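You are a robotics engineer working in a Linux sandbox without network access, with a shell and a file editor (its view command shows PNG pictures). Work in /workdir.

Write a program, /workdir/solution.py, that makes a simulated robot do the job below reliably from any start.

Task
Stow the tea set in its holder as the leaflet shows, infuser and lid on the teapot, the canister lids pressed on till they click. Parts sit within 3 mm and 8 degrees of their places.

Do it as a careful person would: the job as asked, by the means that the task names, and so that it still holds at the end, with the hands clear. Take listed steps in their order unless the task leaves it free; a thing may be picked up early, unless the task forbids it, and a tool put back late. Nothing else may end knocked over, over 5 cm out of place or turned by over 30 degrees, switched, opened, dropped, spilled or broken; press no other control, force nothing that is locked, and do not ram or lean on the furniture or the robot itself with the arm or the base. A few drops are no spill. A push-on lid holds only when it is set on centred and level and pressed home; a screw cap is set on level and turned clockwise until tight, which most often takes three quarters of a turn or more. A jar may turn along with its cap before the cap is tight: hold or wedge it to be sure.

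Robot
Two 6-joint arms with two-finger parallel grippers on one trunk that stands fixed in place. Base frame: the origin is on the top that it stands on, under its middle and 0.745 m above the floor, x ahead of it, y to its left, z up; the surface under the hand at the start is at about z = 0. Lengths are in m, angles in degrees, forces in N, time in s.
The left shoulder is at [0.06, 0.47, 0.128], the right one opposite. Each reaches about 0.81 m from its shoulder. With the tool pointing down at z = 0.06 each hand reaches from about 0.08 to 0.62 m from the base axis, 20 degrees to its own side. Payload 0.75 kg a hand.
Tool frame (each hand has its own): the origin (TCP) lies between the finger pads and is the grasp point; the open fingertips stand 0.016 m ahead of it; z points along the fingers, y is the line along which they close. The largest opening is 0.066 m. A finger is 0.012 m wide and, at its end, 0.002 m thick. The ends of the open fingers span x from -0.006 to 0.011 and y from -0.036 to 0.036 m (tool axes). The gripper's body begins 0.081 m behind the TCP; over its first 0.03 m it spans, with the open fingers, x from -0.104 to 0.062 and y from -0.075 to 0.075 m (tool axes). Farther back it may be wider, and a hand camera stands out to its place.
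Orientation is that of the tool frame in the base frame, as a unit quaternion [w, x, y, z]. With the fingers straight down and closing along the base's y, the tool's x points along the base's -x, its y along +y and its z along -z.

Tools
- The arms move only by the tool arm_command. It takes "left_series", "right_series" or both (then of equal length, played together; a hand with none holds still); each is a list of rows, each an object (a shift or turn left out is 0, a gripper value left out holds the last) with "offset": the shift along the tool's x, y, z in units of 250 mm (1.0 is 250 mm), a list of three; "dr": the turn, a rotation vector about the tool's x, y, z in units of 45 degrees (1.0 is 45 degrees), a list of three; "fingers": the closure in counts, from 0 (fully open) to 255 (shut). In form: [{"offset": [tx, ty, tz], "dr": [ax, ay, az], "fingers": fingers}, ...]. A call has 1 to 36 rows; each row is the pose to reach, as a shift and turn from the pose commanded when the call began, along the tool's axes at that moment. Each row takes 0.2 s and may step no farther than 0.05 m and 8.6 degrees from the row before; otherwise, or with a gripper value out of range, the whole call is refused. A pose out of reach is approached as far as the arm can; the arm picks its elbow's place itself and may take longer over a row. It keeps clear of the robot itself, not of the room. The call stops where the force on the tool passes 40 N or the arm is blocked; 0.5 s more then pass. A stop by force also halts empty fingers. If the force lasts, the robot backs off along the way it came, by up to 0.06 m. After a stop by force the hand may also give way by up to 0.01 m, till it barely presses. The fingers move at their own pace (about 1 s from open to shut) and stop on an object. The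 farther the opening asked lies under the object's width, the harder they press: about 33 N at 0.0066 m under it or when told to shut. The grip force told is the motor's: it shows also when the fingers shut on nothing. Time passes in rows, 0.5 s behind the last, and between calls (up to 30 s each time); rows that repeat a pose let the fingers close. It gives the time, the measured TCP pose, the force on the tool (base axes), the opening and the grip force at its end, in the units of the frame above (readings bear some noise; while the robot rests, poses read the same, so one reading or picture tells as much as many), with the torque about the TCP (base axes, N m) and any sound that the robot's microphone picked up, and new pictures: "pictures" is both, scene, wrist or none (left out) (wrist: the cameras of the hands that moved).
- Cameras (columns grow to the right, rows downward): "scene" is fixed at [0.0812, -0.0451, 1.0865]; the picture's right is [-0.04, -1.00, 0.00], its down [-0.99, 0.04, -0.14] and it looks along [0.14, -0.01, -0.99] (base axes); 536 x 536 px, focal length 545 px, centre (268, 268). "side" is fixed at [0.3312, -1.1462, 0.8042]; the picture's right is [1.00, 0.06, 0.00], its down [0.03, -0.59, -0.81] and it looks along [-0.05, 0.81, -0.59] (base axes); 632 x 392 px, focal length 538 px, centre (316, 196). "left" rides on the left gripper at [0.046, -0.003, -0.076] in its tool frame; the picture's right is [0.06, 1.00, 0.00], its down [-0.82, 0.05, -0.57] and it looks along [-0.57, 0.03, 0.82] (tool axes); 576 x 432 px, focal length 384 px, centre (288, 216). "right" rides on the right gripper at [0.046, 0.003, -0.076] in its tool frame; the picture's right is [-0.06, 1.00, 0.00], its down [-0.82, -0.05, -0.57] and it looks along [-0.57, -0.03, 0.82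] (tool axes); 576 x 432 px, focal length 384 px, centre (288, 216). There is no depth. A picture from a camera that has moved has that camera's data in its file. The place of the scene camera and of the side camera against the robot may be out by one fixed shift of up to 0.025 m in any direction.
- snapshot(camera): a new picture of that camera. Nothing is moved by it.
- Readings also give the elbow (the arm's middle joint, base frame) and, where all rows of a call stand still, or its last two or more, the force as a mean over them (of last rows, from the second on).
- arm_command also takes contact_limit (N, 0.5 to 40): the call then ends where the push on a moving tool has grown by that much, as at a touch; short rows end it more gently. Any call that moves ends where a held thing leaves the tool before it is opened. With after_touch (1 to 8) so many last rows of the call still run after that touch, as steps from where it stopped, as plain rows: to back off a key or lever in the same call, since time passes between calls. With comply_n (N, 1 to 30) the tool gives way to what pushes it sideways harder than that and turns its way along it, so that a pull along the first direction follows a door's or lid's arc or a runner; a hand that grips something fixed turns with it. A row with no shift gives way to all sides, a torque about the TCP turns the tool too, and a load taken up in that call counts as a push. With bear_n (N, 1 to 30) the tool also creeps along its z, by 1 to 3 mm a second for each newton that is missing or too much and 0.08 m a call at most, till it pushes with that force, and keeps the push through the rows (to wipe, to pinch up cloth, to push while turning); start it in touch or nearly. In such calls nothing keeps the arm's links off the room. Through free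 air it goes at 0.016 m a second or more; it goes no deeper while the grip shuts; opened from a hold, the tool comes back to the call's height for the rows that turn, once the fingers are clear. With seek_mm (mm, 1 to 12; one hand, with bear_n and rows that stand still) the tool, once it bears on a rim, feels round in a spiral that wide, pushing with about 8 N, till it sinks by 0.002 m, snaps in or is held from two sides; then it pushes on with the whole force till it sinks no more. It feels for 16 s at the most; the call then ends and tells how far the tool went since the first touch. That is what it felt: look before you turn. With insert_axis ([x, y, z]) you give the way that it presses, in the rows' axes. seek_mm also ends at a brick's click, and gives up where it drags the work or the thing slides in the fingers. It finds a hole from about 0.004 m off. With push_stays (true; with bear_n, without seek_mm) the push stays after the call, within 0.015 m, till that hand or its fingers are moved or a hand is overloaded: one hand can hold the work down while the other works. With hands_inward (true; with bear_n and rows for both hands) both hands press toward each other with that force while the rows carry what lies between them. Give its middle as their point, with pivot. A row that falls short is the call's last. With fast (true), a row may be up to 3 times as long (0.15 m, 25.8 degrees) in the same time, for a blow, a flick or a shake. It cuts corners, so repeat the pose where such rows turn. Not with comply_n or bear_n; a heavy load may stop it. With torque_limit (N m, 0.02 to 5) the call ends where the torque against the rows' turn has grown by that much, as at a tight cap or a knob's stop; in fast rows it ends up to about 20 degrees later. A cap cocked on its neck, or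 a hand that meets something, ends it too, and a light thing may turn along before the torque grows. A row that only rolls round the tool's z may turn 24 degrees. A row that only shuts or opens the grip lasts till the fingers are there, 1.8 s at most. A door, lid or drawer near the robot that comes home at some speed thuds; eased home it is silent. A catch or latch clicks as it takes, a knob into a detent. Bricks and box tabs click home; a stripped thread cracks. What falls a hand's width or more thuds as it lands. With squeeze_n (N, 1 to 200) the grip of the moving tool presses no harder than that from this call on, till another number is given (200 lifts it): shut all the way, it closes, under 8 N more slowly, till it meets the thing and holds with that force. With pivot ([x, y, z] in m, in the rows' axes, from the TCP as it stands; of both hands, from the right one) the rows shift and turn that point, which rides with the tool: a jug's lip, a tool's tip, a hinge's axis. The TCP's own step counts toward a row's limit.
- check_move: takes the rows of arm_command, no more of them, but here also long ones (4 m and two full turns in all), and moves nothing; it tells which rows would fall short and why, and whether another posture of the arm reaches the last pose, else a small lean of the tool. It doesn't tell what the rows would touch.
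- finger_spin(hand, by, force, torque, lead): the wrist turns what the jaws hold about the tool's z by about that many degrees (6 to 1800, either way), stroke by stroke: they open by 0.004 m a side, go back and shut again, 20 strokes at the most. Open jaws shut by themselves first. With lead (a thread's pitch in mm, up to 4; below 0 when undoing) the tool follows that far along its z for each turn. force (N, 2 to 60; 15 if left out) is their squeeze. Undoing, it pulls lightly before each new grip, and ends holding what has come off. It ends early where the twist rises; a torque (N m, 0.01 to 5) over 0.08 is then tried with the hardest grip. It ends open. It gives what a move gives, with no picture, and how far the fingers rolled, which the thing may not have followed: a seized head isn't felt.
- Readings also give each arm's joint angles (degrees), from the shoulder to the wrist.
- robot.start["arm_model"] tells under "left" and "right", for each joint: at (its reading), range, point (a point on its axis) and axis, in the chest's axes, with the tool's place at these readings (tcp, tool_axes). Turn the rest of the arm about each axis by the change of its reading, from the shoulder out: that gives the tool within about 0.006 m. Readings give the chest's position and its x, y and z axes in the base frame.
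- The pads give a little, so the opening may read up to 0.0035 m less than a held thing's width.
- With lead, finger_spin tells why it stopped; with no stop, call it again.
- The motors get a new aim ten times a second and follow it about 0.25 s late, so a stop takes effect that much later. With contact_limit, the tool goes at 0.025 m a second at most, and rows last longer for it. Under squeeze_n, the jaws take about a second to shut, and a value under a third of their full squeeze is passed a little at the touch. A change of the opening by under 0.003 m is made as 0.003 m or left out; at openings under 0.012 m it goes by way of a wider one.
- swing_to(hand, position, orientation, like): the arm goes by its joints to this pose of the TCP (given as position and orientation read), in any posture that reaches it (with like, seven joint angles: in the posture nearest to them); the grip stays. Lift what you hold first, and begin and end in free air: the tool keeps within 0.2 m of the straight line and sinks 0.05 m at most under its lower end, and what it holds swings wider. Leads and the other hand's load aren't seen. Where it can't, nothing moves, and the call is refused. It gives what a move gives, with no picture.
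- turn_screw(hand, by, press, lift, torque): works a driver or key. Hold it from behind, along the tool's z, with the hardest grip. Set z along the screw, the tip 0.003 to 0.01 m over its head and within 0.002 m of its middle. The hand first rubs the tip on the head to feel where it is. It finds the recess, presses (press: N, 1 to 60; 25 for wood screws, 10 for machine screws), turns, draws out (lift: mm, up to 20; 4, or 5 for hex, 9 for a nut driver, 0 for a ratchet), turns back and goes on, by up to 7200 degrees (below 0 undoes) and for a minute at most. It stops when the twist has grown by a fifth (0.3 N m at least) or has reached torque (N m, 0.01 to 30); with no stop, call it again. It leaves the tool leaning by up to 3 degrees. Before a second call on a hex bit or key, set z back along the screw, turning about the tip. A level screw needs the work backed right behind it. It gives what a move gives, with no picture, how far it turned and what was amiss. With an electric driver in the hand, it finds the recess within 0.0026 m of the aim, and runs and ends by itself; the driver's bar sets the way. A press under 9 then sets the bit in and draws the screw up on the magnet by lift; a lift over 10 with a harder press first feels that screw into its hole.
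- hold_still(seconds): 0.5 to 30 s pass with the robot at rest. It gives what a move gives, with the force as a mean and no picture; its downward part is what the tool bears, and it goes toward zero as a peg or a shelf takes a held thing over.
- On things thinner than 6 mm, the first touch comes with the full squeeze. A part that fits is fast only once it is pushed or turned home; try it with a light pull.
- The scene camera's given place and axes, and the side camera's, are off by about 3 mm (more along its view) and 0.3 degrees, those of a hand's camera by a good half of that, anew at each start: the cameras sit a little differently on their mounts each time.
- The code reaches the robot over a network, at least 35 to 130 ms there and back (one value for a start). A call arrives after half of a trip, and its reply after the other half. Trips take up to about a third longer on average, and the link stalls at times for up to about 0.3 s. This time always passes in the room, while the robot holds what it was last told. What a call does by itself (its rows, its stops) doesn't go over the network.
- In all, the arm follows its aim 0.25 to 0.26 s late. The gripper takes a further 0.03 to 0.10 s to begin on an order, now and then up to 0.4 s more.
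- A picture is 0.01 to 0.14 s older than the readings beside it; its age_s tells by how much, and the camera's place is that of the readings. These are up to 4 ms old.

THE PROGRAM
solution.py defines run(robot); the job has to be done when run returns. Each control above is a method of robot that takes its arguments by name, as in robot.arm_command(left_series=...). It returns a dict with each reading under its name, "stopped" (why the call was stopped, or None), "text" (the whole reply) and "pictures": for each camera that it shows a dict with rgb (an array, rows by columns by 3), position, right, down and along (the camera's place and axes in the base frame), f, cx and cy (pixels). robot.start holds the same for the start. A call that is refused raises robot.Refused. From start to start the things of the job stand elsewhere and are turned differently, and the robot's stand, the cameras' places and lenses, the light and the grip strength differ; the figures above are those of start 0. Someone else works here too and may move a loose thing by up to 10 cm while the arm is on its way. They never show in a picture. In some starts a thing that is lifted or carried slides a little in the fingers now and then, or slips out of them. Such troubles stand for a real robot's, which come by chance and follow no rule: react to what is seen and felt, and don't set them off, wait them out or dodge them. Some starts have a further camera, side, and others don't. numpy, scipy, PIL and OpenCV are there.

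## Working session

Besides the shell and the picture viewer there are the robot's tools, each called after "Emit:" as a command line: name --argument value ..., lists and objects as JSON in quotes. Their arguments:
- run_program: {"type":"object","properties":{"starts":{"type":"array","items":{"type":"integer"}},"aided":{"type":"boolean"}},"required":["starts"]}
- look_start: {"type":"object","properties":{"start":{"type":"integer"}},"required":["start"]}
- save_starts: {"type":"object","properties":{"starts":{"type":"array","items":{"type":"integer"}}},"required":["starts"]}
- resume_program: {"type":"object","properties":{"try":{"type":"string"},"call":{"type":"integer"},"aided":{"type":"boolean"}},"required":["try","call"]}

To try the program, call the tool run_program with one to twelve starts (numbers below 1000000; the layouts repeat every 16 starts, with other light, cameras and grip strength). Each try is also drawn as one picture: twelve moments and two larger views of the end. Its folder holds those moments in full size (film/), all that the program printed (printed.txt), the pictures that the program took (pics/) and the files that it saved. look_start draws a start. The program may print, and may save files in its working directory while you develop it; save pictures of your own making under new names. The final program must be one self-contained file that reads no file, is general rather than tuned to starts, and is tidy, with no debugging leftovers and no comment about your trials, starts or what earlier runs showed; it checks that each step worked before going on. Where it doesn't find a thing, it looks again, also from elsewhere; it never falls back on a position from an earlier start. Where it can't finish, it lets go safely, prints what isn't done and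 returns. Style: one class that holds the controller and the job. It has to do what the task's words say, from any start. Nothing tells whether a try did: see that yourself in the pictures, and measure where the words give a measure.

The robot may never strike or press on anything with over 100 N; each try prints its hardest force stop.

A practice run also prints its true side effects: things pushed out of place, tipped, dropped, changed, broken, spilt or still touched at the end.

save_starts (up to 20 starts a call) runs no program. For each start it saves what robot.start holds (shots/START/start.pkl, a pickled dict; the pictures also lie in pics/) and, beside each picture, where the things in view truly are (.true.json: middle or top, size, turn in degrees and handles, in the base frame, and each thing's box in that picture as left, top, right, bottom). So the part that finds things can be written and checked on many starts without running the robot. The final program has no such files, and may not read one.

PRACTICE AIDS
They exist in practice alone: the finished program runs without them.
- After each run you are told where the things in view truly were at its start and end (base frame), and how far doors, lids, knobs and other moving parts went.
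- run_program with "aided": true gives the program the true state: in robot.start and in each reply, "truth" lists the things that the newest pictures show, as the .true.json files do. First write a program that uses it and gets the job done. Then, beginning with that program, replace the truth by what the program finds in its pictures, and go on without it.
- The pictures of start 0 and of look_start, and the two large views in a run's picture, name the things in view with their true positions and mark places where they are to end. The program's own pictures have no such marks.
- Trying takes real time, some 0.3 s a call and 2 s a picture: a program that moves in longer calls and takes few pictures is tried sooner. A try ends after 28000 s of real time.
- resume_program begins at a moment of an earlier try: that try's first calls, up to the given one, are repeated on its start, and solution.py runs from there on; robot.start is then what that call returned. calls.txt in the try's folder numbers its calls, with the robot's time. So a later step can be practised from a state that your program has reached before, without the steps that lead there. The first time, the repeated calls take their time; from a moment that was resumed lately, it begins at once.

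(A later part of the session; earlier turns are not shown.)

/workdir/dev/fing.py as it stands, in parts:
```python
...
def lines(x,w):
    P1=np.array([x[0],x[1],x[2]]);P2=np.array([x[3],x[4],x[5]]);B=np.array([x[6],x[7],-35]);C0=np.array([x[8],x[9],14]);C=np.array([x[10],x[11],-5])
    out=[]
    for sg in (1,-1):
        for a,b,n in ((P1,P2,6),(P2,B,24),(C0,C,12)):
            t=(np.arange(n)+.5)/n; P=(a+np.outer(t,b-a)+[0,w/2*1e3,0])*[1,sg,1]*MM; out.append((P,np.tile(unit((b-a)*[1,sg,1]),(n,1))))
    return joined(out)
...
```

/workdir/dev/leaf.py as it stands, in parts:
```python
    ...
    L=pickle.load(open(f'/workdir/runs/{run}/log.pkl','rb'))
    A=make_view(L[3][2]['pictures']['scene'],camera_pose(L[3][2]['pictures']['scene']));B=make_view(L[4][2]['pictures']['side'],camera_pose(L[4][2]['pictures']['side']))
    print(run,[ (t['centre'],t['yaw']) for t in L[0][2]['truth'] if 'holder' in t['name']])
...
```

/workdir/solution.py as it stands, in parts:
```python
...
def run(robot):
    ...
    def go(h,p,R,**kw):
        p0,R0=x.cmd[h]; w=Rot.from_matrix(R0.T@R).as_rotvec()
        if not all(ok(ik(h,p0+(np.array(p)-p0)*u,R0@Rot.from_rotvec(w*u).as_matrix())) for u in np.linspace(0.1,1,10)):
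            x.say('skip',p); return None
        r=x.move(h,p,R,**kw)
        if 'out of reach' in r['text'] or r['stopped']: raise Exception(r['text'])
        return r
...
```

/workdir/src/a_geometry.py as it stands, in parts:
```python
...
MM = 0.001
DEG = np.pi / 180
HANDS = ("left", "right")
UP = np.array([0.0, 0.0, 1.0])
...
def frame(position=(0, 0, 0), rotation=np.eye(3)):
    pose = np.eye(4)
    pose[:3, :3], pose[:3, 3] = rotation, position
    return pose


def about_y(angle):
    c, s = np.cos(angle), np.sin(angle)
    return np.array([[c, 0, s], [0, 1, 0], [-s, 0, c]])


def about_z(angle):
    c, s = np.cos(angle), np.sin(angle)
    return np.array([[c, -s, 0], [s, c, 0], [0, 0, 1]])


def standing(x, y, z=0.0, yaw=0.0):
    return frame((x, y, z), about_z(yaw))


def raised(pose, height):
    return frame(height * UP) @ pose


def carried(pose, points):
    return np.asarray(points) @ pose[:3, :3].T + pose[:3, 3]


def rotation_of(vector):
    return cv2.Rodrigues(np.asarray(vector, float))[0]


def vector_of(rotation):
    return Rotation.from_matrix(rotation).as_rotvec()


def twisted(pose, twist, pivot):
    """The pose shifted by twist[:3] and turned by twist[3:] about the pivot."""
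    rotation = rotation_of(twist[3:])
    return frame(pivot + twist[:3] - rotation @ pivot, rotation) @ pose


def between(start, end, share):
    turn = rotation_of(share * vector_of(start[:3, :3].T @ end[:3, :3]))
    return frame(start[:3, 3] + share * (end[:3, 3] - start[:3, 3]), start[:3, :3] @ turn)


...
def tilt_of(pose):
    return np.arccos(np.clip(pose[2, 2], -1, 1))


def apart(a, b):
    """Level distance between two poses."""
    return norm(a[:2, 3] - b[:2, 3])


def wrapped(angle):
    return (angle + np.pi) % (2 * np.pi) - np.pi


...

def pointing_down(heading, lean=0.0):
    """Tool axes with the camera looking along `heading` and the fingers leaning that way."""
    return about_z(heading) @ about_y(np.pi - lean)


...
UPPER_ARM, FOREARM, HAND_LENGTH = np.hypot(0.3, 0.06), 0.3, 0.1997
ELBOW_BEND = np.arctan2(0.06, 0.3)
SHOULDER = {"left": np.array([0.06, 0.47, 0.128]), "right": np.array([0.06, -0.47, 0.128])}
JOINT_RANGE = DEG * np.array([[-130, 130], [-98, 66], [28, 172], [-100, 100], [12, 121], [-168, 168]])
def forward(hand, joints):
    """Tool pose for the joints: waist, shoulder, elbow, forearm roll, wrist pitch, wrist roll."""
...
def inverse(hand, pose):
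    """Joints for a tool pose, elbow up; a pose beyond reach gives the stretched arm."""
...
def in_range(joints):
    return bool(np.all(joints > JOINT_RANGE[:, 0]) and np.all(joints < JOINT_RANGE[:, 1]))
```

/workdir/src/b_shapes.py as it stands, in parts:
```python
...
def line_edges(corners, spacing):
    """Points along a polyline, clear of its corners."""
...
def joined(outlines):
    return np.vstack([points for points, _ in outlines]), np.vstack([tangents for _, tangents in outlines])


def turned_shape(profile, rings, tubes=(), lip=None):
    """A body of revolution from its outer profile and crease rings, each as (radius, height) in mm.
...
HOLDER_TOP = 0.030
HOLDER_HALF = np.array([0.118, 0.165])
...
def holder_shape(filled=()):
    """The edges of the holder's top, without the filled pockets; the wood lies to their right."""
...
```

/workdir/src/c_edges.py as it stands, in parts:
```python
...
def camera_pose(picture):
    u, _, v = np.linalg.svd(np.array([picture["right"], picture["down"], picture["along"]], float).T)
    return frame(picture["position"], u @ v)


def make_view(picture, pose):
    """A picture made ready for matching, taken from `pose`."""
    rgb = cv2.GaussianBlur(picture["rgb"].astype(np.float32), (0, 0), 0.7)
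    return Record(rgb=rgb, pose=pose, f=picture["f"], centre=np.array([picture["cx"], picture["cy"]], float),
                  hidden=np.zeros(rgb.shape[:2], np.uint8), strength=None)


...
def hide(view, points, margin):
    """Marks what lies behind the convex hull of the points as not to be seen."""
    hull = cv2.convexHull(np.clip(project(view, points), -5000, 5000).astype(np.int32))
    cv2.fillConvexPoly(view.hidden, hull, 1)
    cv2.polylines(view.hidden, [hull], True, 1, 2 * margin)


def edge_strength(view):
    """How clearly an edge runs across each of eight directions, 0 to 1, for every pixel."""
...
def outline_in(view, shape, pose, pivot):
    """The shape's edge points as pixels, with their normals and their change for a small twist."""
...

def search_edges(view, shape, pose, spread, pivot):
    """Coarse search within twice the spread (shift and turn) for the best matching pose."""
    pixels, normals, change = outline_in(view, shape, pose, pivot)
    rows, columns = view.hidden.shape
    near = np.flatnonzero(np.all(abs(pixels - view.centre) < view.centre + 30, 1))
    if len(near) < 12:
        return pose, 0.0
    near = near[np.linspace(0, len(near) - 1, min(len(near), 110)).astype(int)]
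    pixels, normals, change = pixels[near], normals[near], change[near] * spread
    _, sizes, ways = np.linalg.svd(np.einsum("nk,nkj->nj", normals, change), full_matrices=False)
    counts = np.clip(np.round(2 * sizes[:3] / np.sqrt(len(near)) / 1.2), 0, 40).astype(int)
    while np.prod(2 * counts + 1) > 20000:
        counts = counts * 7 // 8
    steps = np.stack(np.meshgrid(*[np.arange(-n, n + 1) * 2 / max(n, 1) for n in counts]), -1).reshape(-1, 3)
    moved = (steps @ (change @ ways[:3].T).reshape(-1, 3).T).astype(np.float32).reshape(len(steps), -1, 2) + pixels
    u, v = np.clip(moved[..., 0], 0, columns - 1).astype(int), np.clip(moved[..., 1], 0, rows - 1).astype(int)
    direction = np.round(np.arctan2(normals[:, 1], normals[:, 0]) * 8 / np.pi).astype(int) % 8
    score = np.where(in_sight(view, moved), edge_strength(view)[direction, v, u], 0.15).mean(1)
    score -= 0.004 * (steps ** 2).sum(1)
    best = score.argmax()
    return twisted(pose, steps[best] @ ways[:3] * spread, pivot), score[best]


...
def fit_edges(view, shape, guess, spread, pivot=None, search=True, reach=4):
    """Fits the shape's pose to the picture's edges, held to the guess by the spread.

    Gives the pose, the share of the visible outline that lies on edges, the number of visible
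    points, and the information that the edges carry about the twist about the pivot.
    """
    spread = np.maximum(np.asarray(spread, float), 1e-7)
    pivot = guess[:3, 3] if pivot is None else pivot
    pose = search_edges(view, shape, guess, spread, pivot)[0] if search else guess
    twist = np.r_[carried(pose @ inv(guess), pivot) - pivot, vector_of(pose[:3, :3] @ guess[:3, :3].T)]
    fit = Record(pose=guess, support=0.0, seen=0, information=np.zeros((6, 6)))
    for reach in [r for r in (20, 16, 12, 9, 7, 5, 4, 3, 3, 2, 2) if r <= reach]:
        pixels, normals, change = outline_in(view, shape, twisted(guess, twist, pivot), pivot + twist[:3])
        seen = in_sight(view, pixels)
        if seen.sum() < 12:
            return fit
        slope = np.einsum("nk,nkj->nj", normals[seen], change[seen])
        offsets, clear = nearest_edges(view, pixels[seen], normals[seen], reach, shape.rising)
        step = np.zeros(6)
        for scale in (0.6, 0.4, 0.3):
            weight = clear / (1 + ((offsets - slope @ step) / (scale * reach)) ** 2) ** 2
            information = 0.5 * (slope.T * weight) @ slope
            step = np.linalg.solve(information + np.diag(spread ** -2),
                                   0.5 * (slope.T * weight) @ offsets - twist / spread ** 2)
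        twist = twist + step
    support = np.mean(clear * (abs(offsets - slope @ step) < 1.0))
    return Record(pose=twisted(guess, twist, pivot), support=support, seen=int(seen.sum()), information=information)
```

```bash
cd /workdir/src; python - <<'E'
s=open('a_geometry.py').read()
s=s.replace('''def pointing_down(heading, lean=0.0):''','''def heading_of(tool):
    return np.arctan2(-tool[0, 1], tool[1, 1])


def pointing_down(heading, lean=0.0):''')
s=s.replace('''    return bool(np.all(joints > JOINT_RANGE[:, 0]) and np.all(joints < JOINT_RANGE[:, 1]))
''','''    return bool(np.all(joints > JOINT_RANGE[:, 0]) and np.all(joints < JOINT_RANGE[:, 1]))


def sag(hand, joints):
    """How far gravity pulls each joint beyond its aim."""
    upper, fore = np.sin(joints[1] + ELBOW_BEND), np.sin(joints[1] + joints[2])
    outward = forward(hand, joints)[:3, 2] @ about_z(joints[0])[:, 0]
    return DEG * np.array([0, 0.7 * upper + 0.75 * fore, 0.55 * fore, 0, 0.8 * outward, 0])


FRICTION = DEG * np.array([0.25, 0.65, 0.55, 0.28, 0.15, 0.45])
# An arm's error: six joint offsets, six joint gains, the shift and turn of its base, the turn of its camera.
ERROR_SPREAD = np.r_[DEG * np.array([1.5, 1.5, 1.5, 4, 3, 3]), [0.7 * DEG] * 6, 0.015, 0.015, 0.005,
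                     DEG * np.array([0.7, 0.7, 0.7]), [0.25 * DEG] * 3]


def true_tool(hand, joints, error):
    joints = joints + error[:6] + error[6:12] * np.sin(joints - [0, 0, 1.5, 0, 1.5, 0])
    return twisted(forward(hand, joints), error[12:18], SHOULDER[hand])


def true_joints(hand, pose, error, rounds=2):
    """The joint readings at which the tool truly has this pose."""
    base = twisted(np.eye(4), error[12:18], SHOULDER[hand])
    wanted = joints = inverse(hand, inv(base) @ pose)
    for _ in range(rounds):
        joints = wanted - error[:6] - error[6:12] * np.sin(joints - [0, 0, 1.5, 0, 1.5, 0])
    return joints


def eased(way, start, end, stride):
    """Poses along way(0..1) that start and end softly and lie no farther apart than the stride."""
    probes = [start] + [way(share) for share in (0.25, 0.5, 0.75)] + [end]
    length = sum(max(norm(b[:3, 3] - a[:3, 3]) / stride, norm(vector_of(a[:3, :3].T @ b[:3, :3])) / (7 * DEG))
                 for a, b in zip(probes, probes[1:]))
    count = int(np.ceil(length)) + (3 if length > 1 else 1)
    speeds = np.minimum(np.minimum(np.arange(count) + 1, count - np.arange(count)), 3)
    return [way(share) for share in np.cumsum(speeds) / speeds.sum()]


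def straight(start, end, stride=0.03):
    return eased(lambda share: between(start, end, share), start, end, stride)


def swing(hand, start, end, pull):
    """A way round the shoulder, drawn in by `pull` at its middle; the wrist keeps within its turn."""
    def polar(pose):
        x, y, z = pose[:3, 3] - SHOULDER[hand]
        bearing, heading = np.arctan2(y, x), heading_of(pose)
        return np.array([np.hypot(x, y), bearing, z, wrapped(heading - bearing)]), frame(
            rotation=about_z(-heading) @ pose[:3, :3])

    (first, first_lean), (last, last_lean) = polar(start), polar(end)

    def way(share):
        radius, bearing, z, turn = first + share * (last - first)
        radius -= pull * np.sin(np.pi * share)
        return frame(SHOULDER[hand] + (radius * np.cos(bearing), radius * np.sin(bearing), z),
                     about_z(bearing + turn)) @ between(first_lean, last_lean, share)

    return eased(way, start, end, 0.035)
''')
open('a_geometry.py','w').write(s)

s=open('c_edges.py').read()
s=s.replace('''    Gives the pose, the share of the visible outline that lies on edges, the number of visible
    points, and the information that the edges carry about the twist about the pivot.
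    """
    spread = np.maximum(np.asarray(spread, float), 1e-7)
    pivot = guess[:3, 3] if pivot is None else pivot
    pose = search_edges(view, shape, guess, spread, pivot)[0] if search else guess
    twist = np.r_[carried(pose @ inv(guess), pivot) - pivot, vector_of(pose[:3, :3] @ guess[:3, :3].T)]
    fit = Record(pose=guess, support=0.0, seen=0, information=np.zeros((6, 6)))
    for reach in [r for r in (20, 16, 12, 9, 7, 5, 4, 3, 3, 2, 2) if r <= reach]:
        pixels, normals, change = outline_in(view, shape, twisted(guess, twist, pivot), pivot + twist[:3])
''','''    The spread is a shift (mm) and a turn (degrees) about the pivot, in the shape's own axes. Gives the
    pose, the share of the visible outline that lies on edges, the number of visible points, and how
    uncertain the shift and turn still are.
    """
    spread = np.maximum(np.r_[MM * np.array(spread[:3]), DEG * np.array(spread[3:])], 1e-7)
    pivot = np.zeros(3) if pivot is None else carried(inv(guess), pivot)
    if search:
        edge_strength(view)
    view = Record(**{**vars(view), "pose": inv(guess) @ view.pose})
    twist = search_edges(view, shape, spread, pivot) if search else np.zeros(6)
    fit = Record(pose=guess, support=0.0, seen=0, doubt=spread)
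    for reach in [r for r in (20, 16, 12, 9, 7, 5, 4, 3, 3, 2, 2) if r <= reach]:
        pixels, normals, change = outline_in(view, shape, twisted(np.eye(4), twist, pivot), pivot + twist[:3])
''')
s=s.replace('''            information = 0.5 * (slope.T * weight) @ slope
            step = np.linalg.solve(information + np.diag(spread ** -2),
                                   0.5 * (slope.T * weight) @ offsets - twist / spread ** 2)
''','''            information = 0.5 * (slope.T * weight) @ slope + np.diag(spread ** -2)
            step = np.linalg.solve(information, 0.5 * (slope.T * weight) @ offsets - twist / spread ** 2)
''')
s=s.replace('''    return Record(pose=twisted(guess, twist, pivot), support=support, seen=int(seen.sum()), information=information)''',
'''    return Record(pose=guess @ twisted(np.eye(4), twist, pivot), support=support, seen=int(seen.sum()),
                  doubt=np.sqrt(np.diag(inv(information))))''')
s=s.replace('''def search_edges(view, shape, pose, spread, pivot):
    """Coarse search within twice the spread (shift and turn) for the best matching pose."""
    pixels, normals, change = outline_in(view, shape, pose, pivot)''','''def search_edges(view, shape, spread, pivot):
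    """Coarse search within twice the spread for the twist that matches the edges best."""
    pixels, normals, change = outline_in(view, shape, np.eye(4), pivot)''')
s=s.replace('''        return pose, 0.0
    near = near[''','''        return np.zeros(6)
    near = near[''')
s=s.replace('''    score -= 0.004 * (steps ** 2).sum(1)
    best = score.argmax()
    return twisted(pose, steps[best] @ ways[:3] * spread, pivot), score[best]''','''    return steps[np.argmax(score - 0.004 * (steps ** 2).sum(1))] @ ways[:3] * spread''')
open('c_edges.py','w').write(s)

s=open('b_shapes.py').read()
s+='''

def flat_shape(*polylines, spacing):
    edges = joined([line_edges(MM * np.array(corners, float), MM * spacing) for corners in polylines])
    return Record(outline=lambda eye: edges, rising=False)


def on_fingers(points, opening):
    """Points of a finger (mm; y counts outward from its pad) on both fingers, in tool axes."""
    points = MM * np.array(points, float) + (0, opening / 2, 0)
    return points, points * (1, -1, 1)


def fingers_shape(opening):
    edges = joined([line_edges(side, 2 * MM) for corners in (
        [(8.3, 0.1, 16), (-1.6, 0.1, 16), (-20, 5.2, -35)], [(8.3, 4.2, 14), (12.2, 12.1, -5)])
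        for side in on_fingers(corners, opening)])
    return Record(outline=lambda eye: edges, rising=False)


FINGER_BLADE = [(8.3, 0, 16), (-1.6, 0, 16), (8, 3.4, 16), (-20, 5.2, -35), (19.5, 27, -41), (16, 6, -41), (-20, 27, -35)]
FINGER_BASE = [(x, y, z) for x, z in ((21, -40), (26, -46), (28, -60), (-20, -40)) for y in (7, 70)]
LEAFLET_HALF, LEAFLET_LENGTH, LEAFLET_LEAN = 0.21, 0.31, 30 * DEG
'''
open('b_shapes.py','w').write(s)
E
cat > d_kinds.py <<'E'


# --------------------------------------------------------------------------------- the tea set

def tongs_shape():
    """Two slats on edge that meet at -x."""
    slats = [MM * np.array([[(-70, side * inner, z), (70, side * (inner + 7.6), z)] for inner in (0, 3.2) for z in (0, 16)])
             for side in (1, -1)]

    def outline(eye):
        pieces = []
        for side, (inner_foot, inner_top, outer_foot, outer_top) in zip((1, -1), slats):
            pieces += [line_edges(np.array([inner_top[0], inner_top[1], outer_top[1], outer_top[0], inner_top[0]]), 3 * MM)]
            if side * eye[1] > 0.02:
                pieces.append(line_edges(outer_foot, 3 * MM))
        return joined(pieces)

    return Record(outline=outline, rising=False, hull=np.reshape(slats, (-1, 3)), radius=0.006, height=0.016)


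def kind(shape, colour, tip, width, turns=None, posts=()):
    """`tip`: height of the fingertips and `width`: the opening in a grip (mm). `turns`: the headings
    (degrees) from which a thing that is not round may be gripped. `posts`: x, radius, top of what juts out."""
    return Record(shape=shape, colour=colour, tip=tip * MM, width=width * MM, turns=turns,
                  posts=MM * np.array(posts, float).reshape(-1, 3))


CANISTER = turned_shape([(21, 0), (21, 51), (19.3, 51.01), (19.3, 60)], [(19.3, 60), (18.3, 60), (21, 51), (21, 0)])
CANISTER_LID = turned_shape([(21.3, 0), (21.3, 14)], [(21.3, 14), (21.3, 0)])
KINDS = {
    "teapot": kind(turned_shape([(17, 0), (24, 6), (28.5, 14), (30, 22), (28.5, 31), (24, 39), (18.7, 45)], [(18.7, 45), (17.4, 44)],
                                tubes=[[(28, 33, 2.7), (42, 36, 2.7), (50, 31, 2.7), (50, 22, 2.7), (42, 14, 2.7), (28, 12, 2.7)],
                                       [(-29, 22, 5), (-42, 28, 4), (-52, 40, 3)]]),
                   "clay", 19, 60, turns=(0, 15, -15, 30, -30, 180, 165, -165, 150, -150), posts=[(42, 12, 39), (-43, 12, 43)]),
    "infuser": kind(turned_shape([(15, 0), (15, 30), (20.25, 30.01), (20.25, 38)], [(20.25, 38), (14.4, 38), (13.2, 36.8)]),
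                    "steel", 31.5, 40.5),
    "teapot lid": kind(turned_shape([(12, 0), (12, 5), (20.45, 5.01), (20.45, 7), (6, 13), (6.5, 20), (5, 26)], [(20.45, 7)]),
                       "clay", 15, 13),
    "pitcher": kind(turned_shape([(18, 0), (23, 8), (24.5, 22), (22, 42), (22, 52), (24.5, 60)], [(24.5, 60), (22, 60)], lip=(5, 14)),
                    "blue", 26, 49, turns=(0, 15, -15, 30, -30, 45, -45, 180, 165, -165, 150, -150, 135, -135)),
    "black canister": kind(CANISTER, "black", 35, 42),
    "gold canister": kind(CANISTER, "gold", 35, 42),
    "black lid": kind(CANISTER_LID, "black", 3, 42.6),
    "gold lid": kind(CANISTER_LID, "gold", 3, 42.6),
    "aroma cup": kind(turned_shape([(14.5, 0), (16.36, 50)], [(16.36, 50), (13.2, 50), (14.5, 0)]), "white", 34, 32.7),
    "tasting cup": kind(turned_shape([(17, 0), (22, 6), (24.4, 36)], [(24.4, 36), (21.3, 36)]), "green", 24, 48.7),
    "tongs": kind(tongs_shape(), "clay", 9, 14, turns=(0, 180), posts=[(x, 9 + x / 18, 16) for x in range(-63, 64, 14)]),
}
E
cat > e_room.py <<'E'


# ------------------------------------------------------------------------------------ the room

BACK_WALL, NEAREST_LEFT_WALL = 0.685, 0.58
PAD = np.array([0.003, 0, 0.010])
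FULL_OPENING = 0.066
FINGER_EDGES = np.vstack([np.linspace(tip, root, 9) for tip, root in (
    ((8.3, 0, 16), (16, 7, -60)), ((-1.6, 0, 16), (-29, 8, -60)),
    ((8.3, 3.4, 16), (23, 35, -60)), ((-1.6, 3.4, 16), (-29, 30, -60)))] + [[(26, 42, -46), (26, 20, -46), (-15, 42, -46)]])
GRIPPER_BODY = MM * np.array(
    [(x, y, z) for z in (-81, -111) for x in (-40, -13, 13, 40) for y in range(-75, 76, 25)]
    + [(x, y, z) for z in (-81, -111) for x in (-104, -82, -60, 65) for y in (-28, 0, 28)]
    + [(64, y, -64) for y in (-22, 0, 22)]
    + [(45 * x, 45 * y, z) for z in (-150, -200) for x, y in ((1, 0), (-1, 0), (0, 1), (0, -1))], float)
# Posts are upright cylinders: x, y, radius, top. These are the camera mast and the feet of the arms.
ROBOT_POSTS = np.array([(0, 0, 0.058, 0.085), (-0.005, 0, 0.04, 0.9)] + [
    (x, y, radius, top) for y in (0.47, -0.47)
    for x, radius, top in ((0.06, 0.112, 0.015), (0.06, 0.078, 0.11), (0.06, 0.066, 0.18), (-0.08, 0.075, 0.085))])


def posts_of(thing):
    kind, pose = KINDS[thing.kind], thing.pose
    radius, height = kind.shape.radius, kind.shape.height
    if tilt_of(pose) < 15 * DEG:
        posts = np.vstack([(0, radius, height), kind.posts])
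        tops = carried(pose, posts[:, :1] * (1, 0, 0) + posts[:, 2:] * UP)
        return np.c_[tops[:, :2], posts[:, 1], tops[:, 2]]
    points = carried(pose, kind.shape.hull)
    return np.c_[points[:, :2], np.full(len(points), 4 * MM), np.full(len(points), points[:, 2].max())]


def clearance(room, points):
    """Each point's distance from the holder, the leaflet, the posts and the walls."""
    def outside(*gaps):
        gaps = np.array(gaps)
        return np.where(gaps.max(0) > 0, norm(np.maximum(gaps, 0), axis=0), gaps.max(0))

    posts = outside(norm(points[:, None, :2] - room.posts[:, :2], axis=2) - room.posts[:, 2], points[:, 2:] - room.posts[:, 3])
    x, y, z = carried(inv(room.leaflet), points).T
    leaflet = outside(z * np.sin(LEAFLET_LEAN) - x * np.cos(LEAFLET_LEAN), abs(y) - room.leaflet_half, z - 0.285) - 8 * MM
    x, y, z = carried(inv(room.holder), points).T
    holder = outside(abs(x) - HOLDER_HALF[0], abs(y) - HOLDER_HALF[1], z - HOLDER_TOP)
    return np.min([posts.min(1), leaflet, holder, BACK_WALL - points[:, 0], room.left_wall - points[:, 1]], 0)


def hand_clearance(room, hand, pose, joints, opening, load=None):
    """The least room left round the arm, its gripper and the points of a load (in tool axes).

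    The fingertips may come close to the table and to the holder's top.
    """
    fingers = carried(pose, np.vstack(on_fingers(FINGER_EDGES, opening)))
    body = carried(pose, GRIPPER_BODY)
    upper_arm = about_z(joints[0]) @ about_y(joints[1] + ELBOW_BEND)[:, 2]
    elbow = SHOULDER[hand] + UPPER_ARM * upper_arm
    forearm = np.linspace(elbow, pose[:3, 3] - HAND_LENGTH * pose[:3, 2], 5)
    along = np.clip((body - SHOULDER[hand]) @ upper_arm, 0, UPPER_ARM)
    over_holder = np.all(abs(carried(inv(room.holder), fingers)[:, :2]) < HOLDER_HALF, 1)
    floor = HOLDER_TOP * over_holder
    above = fingers[:, 2] - floor
    fingers[:, 2] += over_holder * np.clip(0.015 - above, 0, 0.015) * (above > -MM)
    gaps = [clearance(room, np.vstack([fingers, body])).min() , above.min() + 0.012, body[:, 2].min() - 0.005,
            clearance(room, forearm).min() - 0.04, room.left_wall - elbow[1] - 0.065,
            norm(body - SHOULDER[hand] - np.outer(along, upper_arm), axis=1).min() - 0.04]
    if load is not None:
        load = carried(pose, load)
        gaps += [clearance(room, load).min(), load[:, 2].min()]
    return min(gaps)
E
cat > g_class.py <<'E'


# ------------------------------------------------------------------------------ controller, job

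class Setback(Exception):
    """A step did not go as planned; the job looks again and goes on."""


class TeaSetStower:
    """Drives the two arms and does the job."""

    def __init__(self, robot):
        self.robot = robot
        self.arms = {hand: Record(hand=hand, side=np.zeros(6), error=np.zeros(len(ERROR_SPREAD)), sights=[], rests=[],
                                  friction=FRICTION, bias=np.zeros(6), droop=np.ones(6), in_step=False,
                                  opening=FULL_OPENING, held=None, grip=None, parked=False) for hand in HANDS}
        self.things = []
        self.holder = standing(0.36, 0)
        self.leaflet, self.leaflet_half = standing(0.50, 0), 0.35
        self.left_wall = NEAREST_LEFT_WALL
        self.scene_error = np.eye(4)
        self.note(robot.start)
        for arm in self.arms.values():
            arm.aim = arm.read
            arm.mount = inv(arm.read) @ camera_pose(robot.start["pictures"][arm.hand])

    # ---------------------------------------------------------------------------------- moving

    def note(self, reply):
        for arm in self.arms.values():
            w, x, y, z = reply[f"{arm.hand}_orientation"]
            arm.read = frame(reply[f"{arm.hand}_position"], Rotation.from_quat([x, y, z, w]).as_matrix())
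            arm.joints = inverse(arm.hand, arm.read)
            arm.width = reply[f"{arm.hand}_grip_width"]

    @staticmethod
    def tool(arm):
        return true_tool(arm.hand, arm.joints, arm.error)

    def get_in_step(self, arm):
        """Makes the commanded pose known again, as it is not at the start or after a stop."""
        x, y, z, w = Rotation.from_matrix(arm.read[:3, :3]).as_quat()
        aim = arm.read
        try:
            reply = self.robot.swing_to(hand=arm.hand, position=aim[:3, 3].tolist(), orientation=[w, x, y, z])
        except self.robot.Refused:
            return
        self.note(reply)
        arm.aim, arm.in_step = (arm.read, False) if reply["stopped"] else (aim, True)

    def play(self, arm, aims, opening=None, **options):
        """Commands the poses one after the other, in as many rows and calls as that takes."""
        poses = [arm.aim]
        for aim in aims:
            last = poses[-1]
            count = int(max(norm(aim[:3, 3] - last[:3, 3]) / 0.049, norm(vector_of(last[:3, :3].T @ aim[:3, :3])) / (8.5 * DEG))) + 1
            poses += [between(last, aim, (n + 1) / count) for n in range(count)]
        fingers = {}
        if opening is not None:
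            arm.opening = opening
            fingers = {"fingers": int(np.clip(round(255 * (1 - opening / FULL_OPENING)), 0, 255))}
        for first in range(1, len(poses), 36):
            steps = [inv(arm.aim) @ pose for pose in poses[first:first + 36]]
            rows = [{"offset": (step[:3, 3] / 0.25).tolist(), "dr": (vector_of(step[:3, :3]) / (45 * DEG)).tolist(), **fingers}
                    for step in steps]
            reply = self.robot.arm_command(**{f"{arm.hand}_series": rows}, **options)
            self.note(reply)
            arm.aim = poses[first:first + 36][-1]
            if reply["stopped"] or "out of reach" in reply["text"]:
                arm.aim, arm.in_step = arm.read, False
                raise Setback(f"the {arm.hand} arm was stopped: {reply['stopped'] or 'out of reach'}")
        return reply

    def drive(self, arm, path, afresh=False, opening=None):
        """Leads the joints along a path. Each aim runs ahead by the joint's friction and makes up for its sag.

        A short move goes on from the present aim, so that a joint that need not move stays as it is.
        """
        def lead(joints, side):
            return side * arm.friction - arm.droop * sag(arm.hand, joints)

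        offset = -arm.bias if afresh else inverse(arm.hand, arm.aim) - arm.joints - lead(arm.joints, arm.side)
        aims, last, run = [], arm.joints, np.zeros(6)
        for joints in path:
            step = joints - last
            moving = abs(step) > 0.02 * DEG
            run = np.where(moving & (np.sign(step) != arm.side), 0, run) + abs(step) * moving
            arm.side, last = np.where(moving, np.sign(step), arm.side), np.where(moving, joints, last)
            aims.append(forward(arm.hand, joints + lead(joints, arm.side) + offset))
        arm.parked = False
        self.play(arm, aims + aims[-1:], opening)
        if afresh and arm.in_step and not arm.held:
            self.learn_friction(arm, run > 1.5 * DEG)

    @staticmethod
    def learn_friction(arm, moved):
        """Fits each joint's friction, sag and bias to where it has come to rest so far."""
        arm.rests.append(np.c_[arm.joints - inverse(arm.hand, arm.aim), -arm.side * FRICTION, sag(arm.hand, arm.joints),
                               np.full(6, 0.1 * DEG)] * moved[:, None] / (0.15 * DEG))
        usual, weight = np.array([1, 1, 0]), np.diag([1 / 0.3 ** 2, 1 / 0.3 ** 2, 1])
        friction, arm.droop, bias = np.transpose([
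            np.linalg.solve(rest[:, 1:].T @ rest[:, 1:] + weight, rest[:, 1:].T @ rest[:, 0] + weight @ usual)
            for rest in np.swapaxes(arm.rests, 0, 1)])
        arm.friction, arm.bias = friction * FRICTION, bias * 0.1 * DEG

    def glide(self, arm, *poses, stride=0.02, opening=None):
        """A short move in straight lines."""
        ways = [straight(a, b, stride) for a, b in zip((self.tool(arm),) + poses, poses)]
        path = [true_joints(arm.hand, pose, arm.error) for way in ways for pose in way]
        if np.any(path < JOINT_RANGE[:, 0] - 5 * DEG) or np.any(path > JOINT_RANGE[:, 1] + 4 * DEG):
            raise Setback(f"the {arm.hand} arm cannot reach that far")
        self.drive(arm, path, opening=opening)

    def set_fingers(self, arm, opening):
        return self.play(arm, [arm.aim], opening)

    def room(self, *without):
        middle = np.r_[np.mean([arm.error[12:14] for arm in self.arms.values()], 0), 0, 0]
        posts = [posts_of(thing) for thing in self.things
                 if not any(thing is other for other in without + tuple(arm.held for arm in self.arms.values()))]
        return Record(posts=np.vstack([ROBOT_POSTS + middle] + posts), holder=self.holder, leaflet=self.leaflet,
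                      leaflet_half=self.leaflet_half, left_wall=self.left_wall + middle[1])

    def travel(self, arm, goal, opening=None):
        """Takes the hand to a pose in free air by the lowest way that keeps clear of everything."""
        for other in self.arms.values():
            if other is not arm and not other.parked and self.things:
                self.park(other)
        if not arm.in_step:
            self.get_in_step(arm)
        room, start = self.room(), self.tool(arm)
        load = carried(arm.grip, KINDS[arm.held.kind].shape.hull) if arm.held else None
        width = arm.width if opening is None else max(arm.width, opening)

        def room_at(pose):
            joints = true_joints(arm.hand, pose, arm.error)
            margin = np.minimum(joints - JOINT_RANGE[:, 0], JOINT_RANGE[:, 1] - joints).min()
            return -1 if margin < -4 * DEG else hand_clearance(room, arm.hand, pose, joints, width, load)

        wanted = min(0.014, room_at(start) - MM, room_at(goal) - MM)
        lowest = min(start[2, 3], goal[2, 3])
        best = Record(room=-1)
        for lift, pull in itertools.product((0, 0.02, 0.04, 0.07, 0.1, 0.14, 0.19), (0, 0.05, -0.05, 0.11)):
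            up, over = (raised(pose, max(lowest + lift - pose[2, 3], 0)) for pose in (start, goal))
            across = swing(arm.hand, up, over, pull)
            poses = straight(start, up) * int(up[2, 3] > start[2, 3]) + across + straight(over, goal) * int(over[2, 3] > goal[2, 3])
            least = np.inf
            for pose, previous in zip(poses, [start] + poses):
                for probe in (between(previous, pose, 0.5), pose):
                    spare = min(0.014 - wanted, 0.3 * min(apart(probe, start), apart(probe, goal)))
                    least = min(least, room_at(probe) - spare)
                if least <= best.room:
                    break
            if least > best.room:
                best = Record(room=least, poses=poses)
            if least >= wanted:
                break
        if best.room < min(wanted, 0) - 0.006:
            raise Setback(f"the {arm.hand} arm finds no clear way")
        self.drive(arm, [true_joints(arm.hand, pose, arm.error) for pose in best.poses], afresh=True, opening=opening)

    def park(self, arm):
        inward = -np.sign(SHOULDER[arm.hand][1]) * 6 * DEG
        arm.parked = True
        try:
            self.travel(arm, frame(SHOULDER[arm.hand] + about_z(inward) @ (0.33, 0, 0.16), pointing_down(inward)))
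        except Setback:
            arm.parked = False
            raise
        arm.parked = True

    # ---------------------------------------------------------------------------------- looking

    def look(self, arm):
        """A picture of the hand's camera, with the fingers masked."""
        picture = self.robot.snapshot(camera=arm.hand)["pictures"][arm.hand]
        view = make_view(picture, arm.mount @ frame(rotation=rotation_of(arm.error[18:])))
        view.pose[:3, 3] = arm.mount[:3, 3]
        view.tool = self.tool(arm)
        view.pose = view.tool @ view.pose
        for part in (FINGER_BLADE, FINGER_BASE):
            for points in on_fingers(part, arm.width):
                hide(view, carried(view.tool, points), 4)
        return view

    def hide_things(self, view, *spared):
        for thing in self.things:
            if not any(thing is other for other in spared):
                points = carried(thing.pose, KINDS[thing.kind].shape.hull)
                if np.all((points - view.pose[:3, 3]) @ view.pose[:3, 2] > 0.01):
                    hide(view, points, 5)

    def see_holder(self, view, spread, reach=5):
        """The holder as it appears from here, or None. The things' own outlines are left out."""
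        masked = Record(**{**vars(view), "hidden": view.hidden.copy()})
        self.hide_things(masked)
        filled = [thing.place for thing in self.things if thing.place]
        fit = fit_edges(masked, holder_shape(filled), self.holder, spread, view.tool[:3, 3], reach=reach)
        view.strength = masked.strength
        return fit if fit.support > 0.6 and fit.seen >= 20 else None

    def find_mount(self, arm, picture):
        """Places the camera against the fingers that it sees."""
        view = make_view(picture, arm.mount)
        fit = fit_edges(view, fingers_shape(arm.width), np.eye(4), (3, 3, 3, 0.2, 0.2, 0.2), arm.mount[:3, 3], reach=5)
        if fit.support > 0.6:
            arm.mount = inv(fit.pose) @ arm.mount
        return fit.support > 0.6

    def calibrate(self, arm):
        """Looks at the holder from several sides and fits the arm's errors to what it sees."""
        def misfit(error):
            rows = [error / ERROR_SPREAD]
            for joints, camera in arm.sights:
                tool, seen = true_tool(arm.hand, joints, error), camera @ inv(arm.mount @ frame(rotation=rotation_of(error[18:])))
                rows += [(tool - seen)[:3, 3] / (0.6 * MM), vector_of(tool[:3, :3] @ seen[:3, :3].T) / (0.12 * DEG)]
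            return np.concatenate(rows)

        side = np.sign(SHOULDER[arm.hand][1])
        stands = [(-0.05, 0.07, 0.19, 0, 5), (-0.03, 0.03, 0.15, 45, 15), (-0.06, 0.08, 0.15, -50, -8), (0, -0.02, 0.15, 0, 25),
                  (0.02, 0.09, 0.16, 25, -12), (-0.05, 0.02, 0.14, -35, 18), (-0.04, 0.09, 0.17, 70, 0), (0, 0.05, 0.2, -15, 10),
                  (-0.02, 0.1, 0.22, 0, 0), (-0.07, 0.05, 0.2, 20, 10)]
        for x, y, z, turn, lean in stands:
            target = carried(self.holder, (x, side * y, HOLDER_TOP))
            heading = np.arctan2(*(target - SHOULDER[arm.hand])[1::-1]) + side * turn * DEG
            sight = pointing_down(heading, (lean + 22) * DEG)[:, 2]
            goal = frame(rotation=pointing_down(heading, lean * DEG))
            goal[:3, 3] = target - sight * (z + 0.07 - HOLDER_TOP) / -sight[2] - goal[:3, :3] @ arm.mount[:3, 3]
            joints = true_joints(arm.hand, goal, arm.error)
            if not in_range(joints) or hand_clearance(self.room(), arm.hand, goal, joints, FULL_OPENING) < 0.012:
                continue
            self.travel(arm, goal)
            view = self.look(arm)
            spread = (14, 14, 6, 2.5, 2.5, 3) if not arm.sights else (6, 6, 4, 1.5, 1.5, 1.5)
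            fit = self.see_holder(view, spread, reach=20)
            if fit and fit.seen > 110 and fit.support > 0.7:
                arm.sights.append((arm.joints, self.holder @ inv(fit.pose) @ view.pose))
                arm.error = least_squares(misfit, arm.error, x_scale=ERROR_SPREAD).x
            if len(arm.sights) >= 7:
                break
        if len(arm.sights) < 3:
            raise Setback(f"the {arm.hand} hand's camera does not make out the holder")
E
```

```text
(no output)
```

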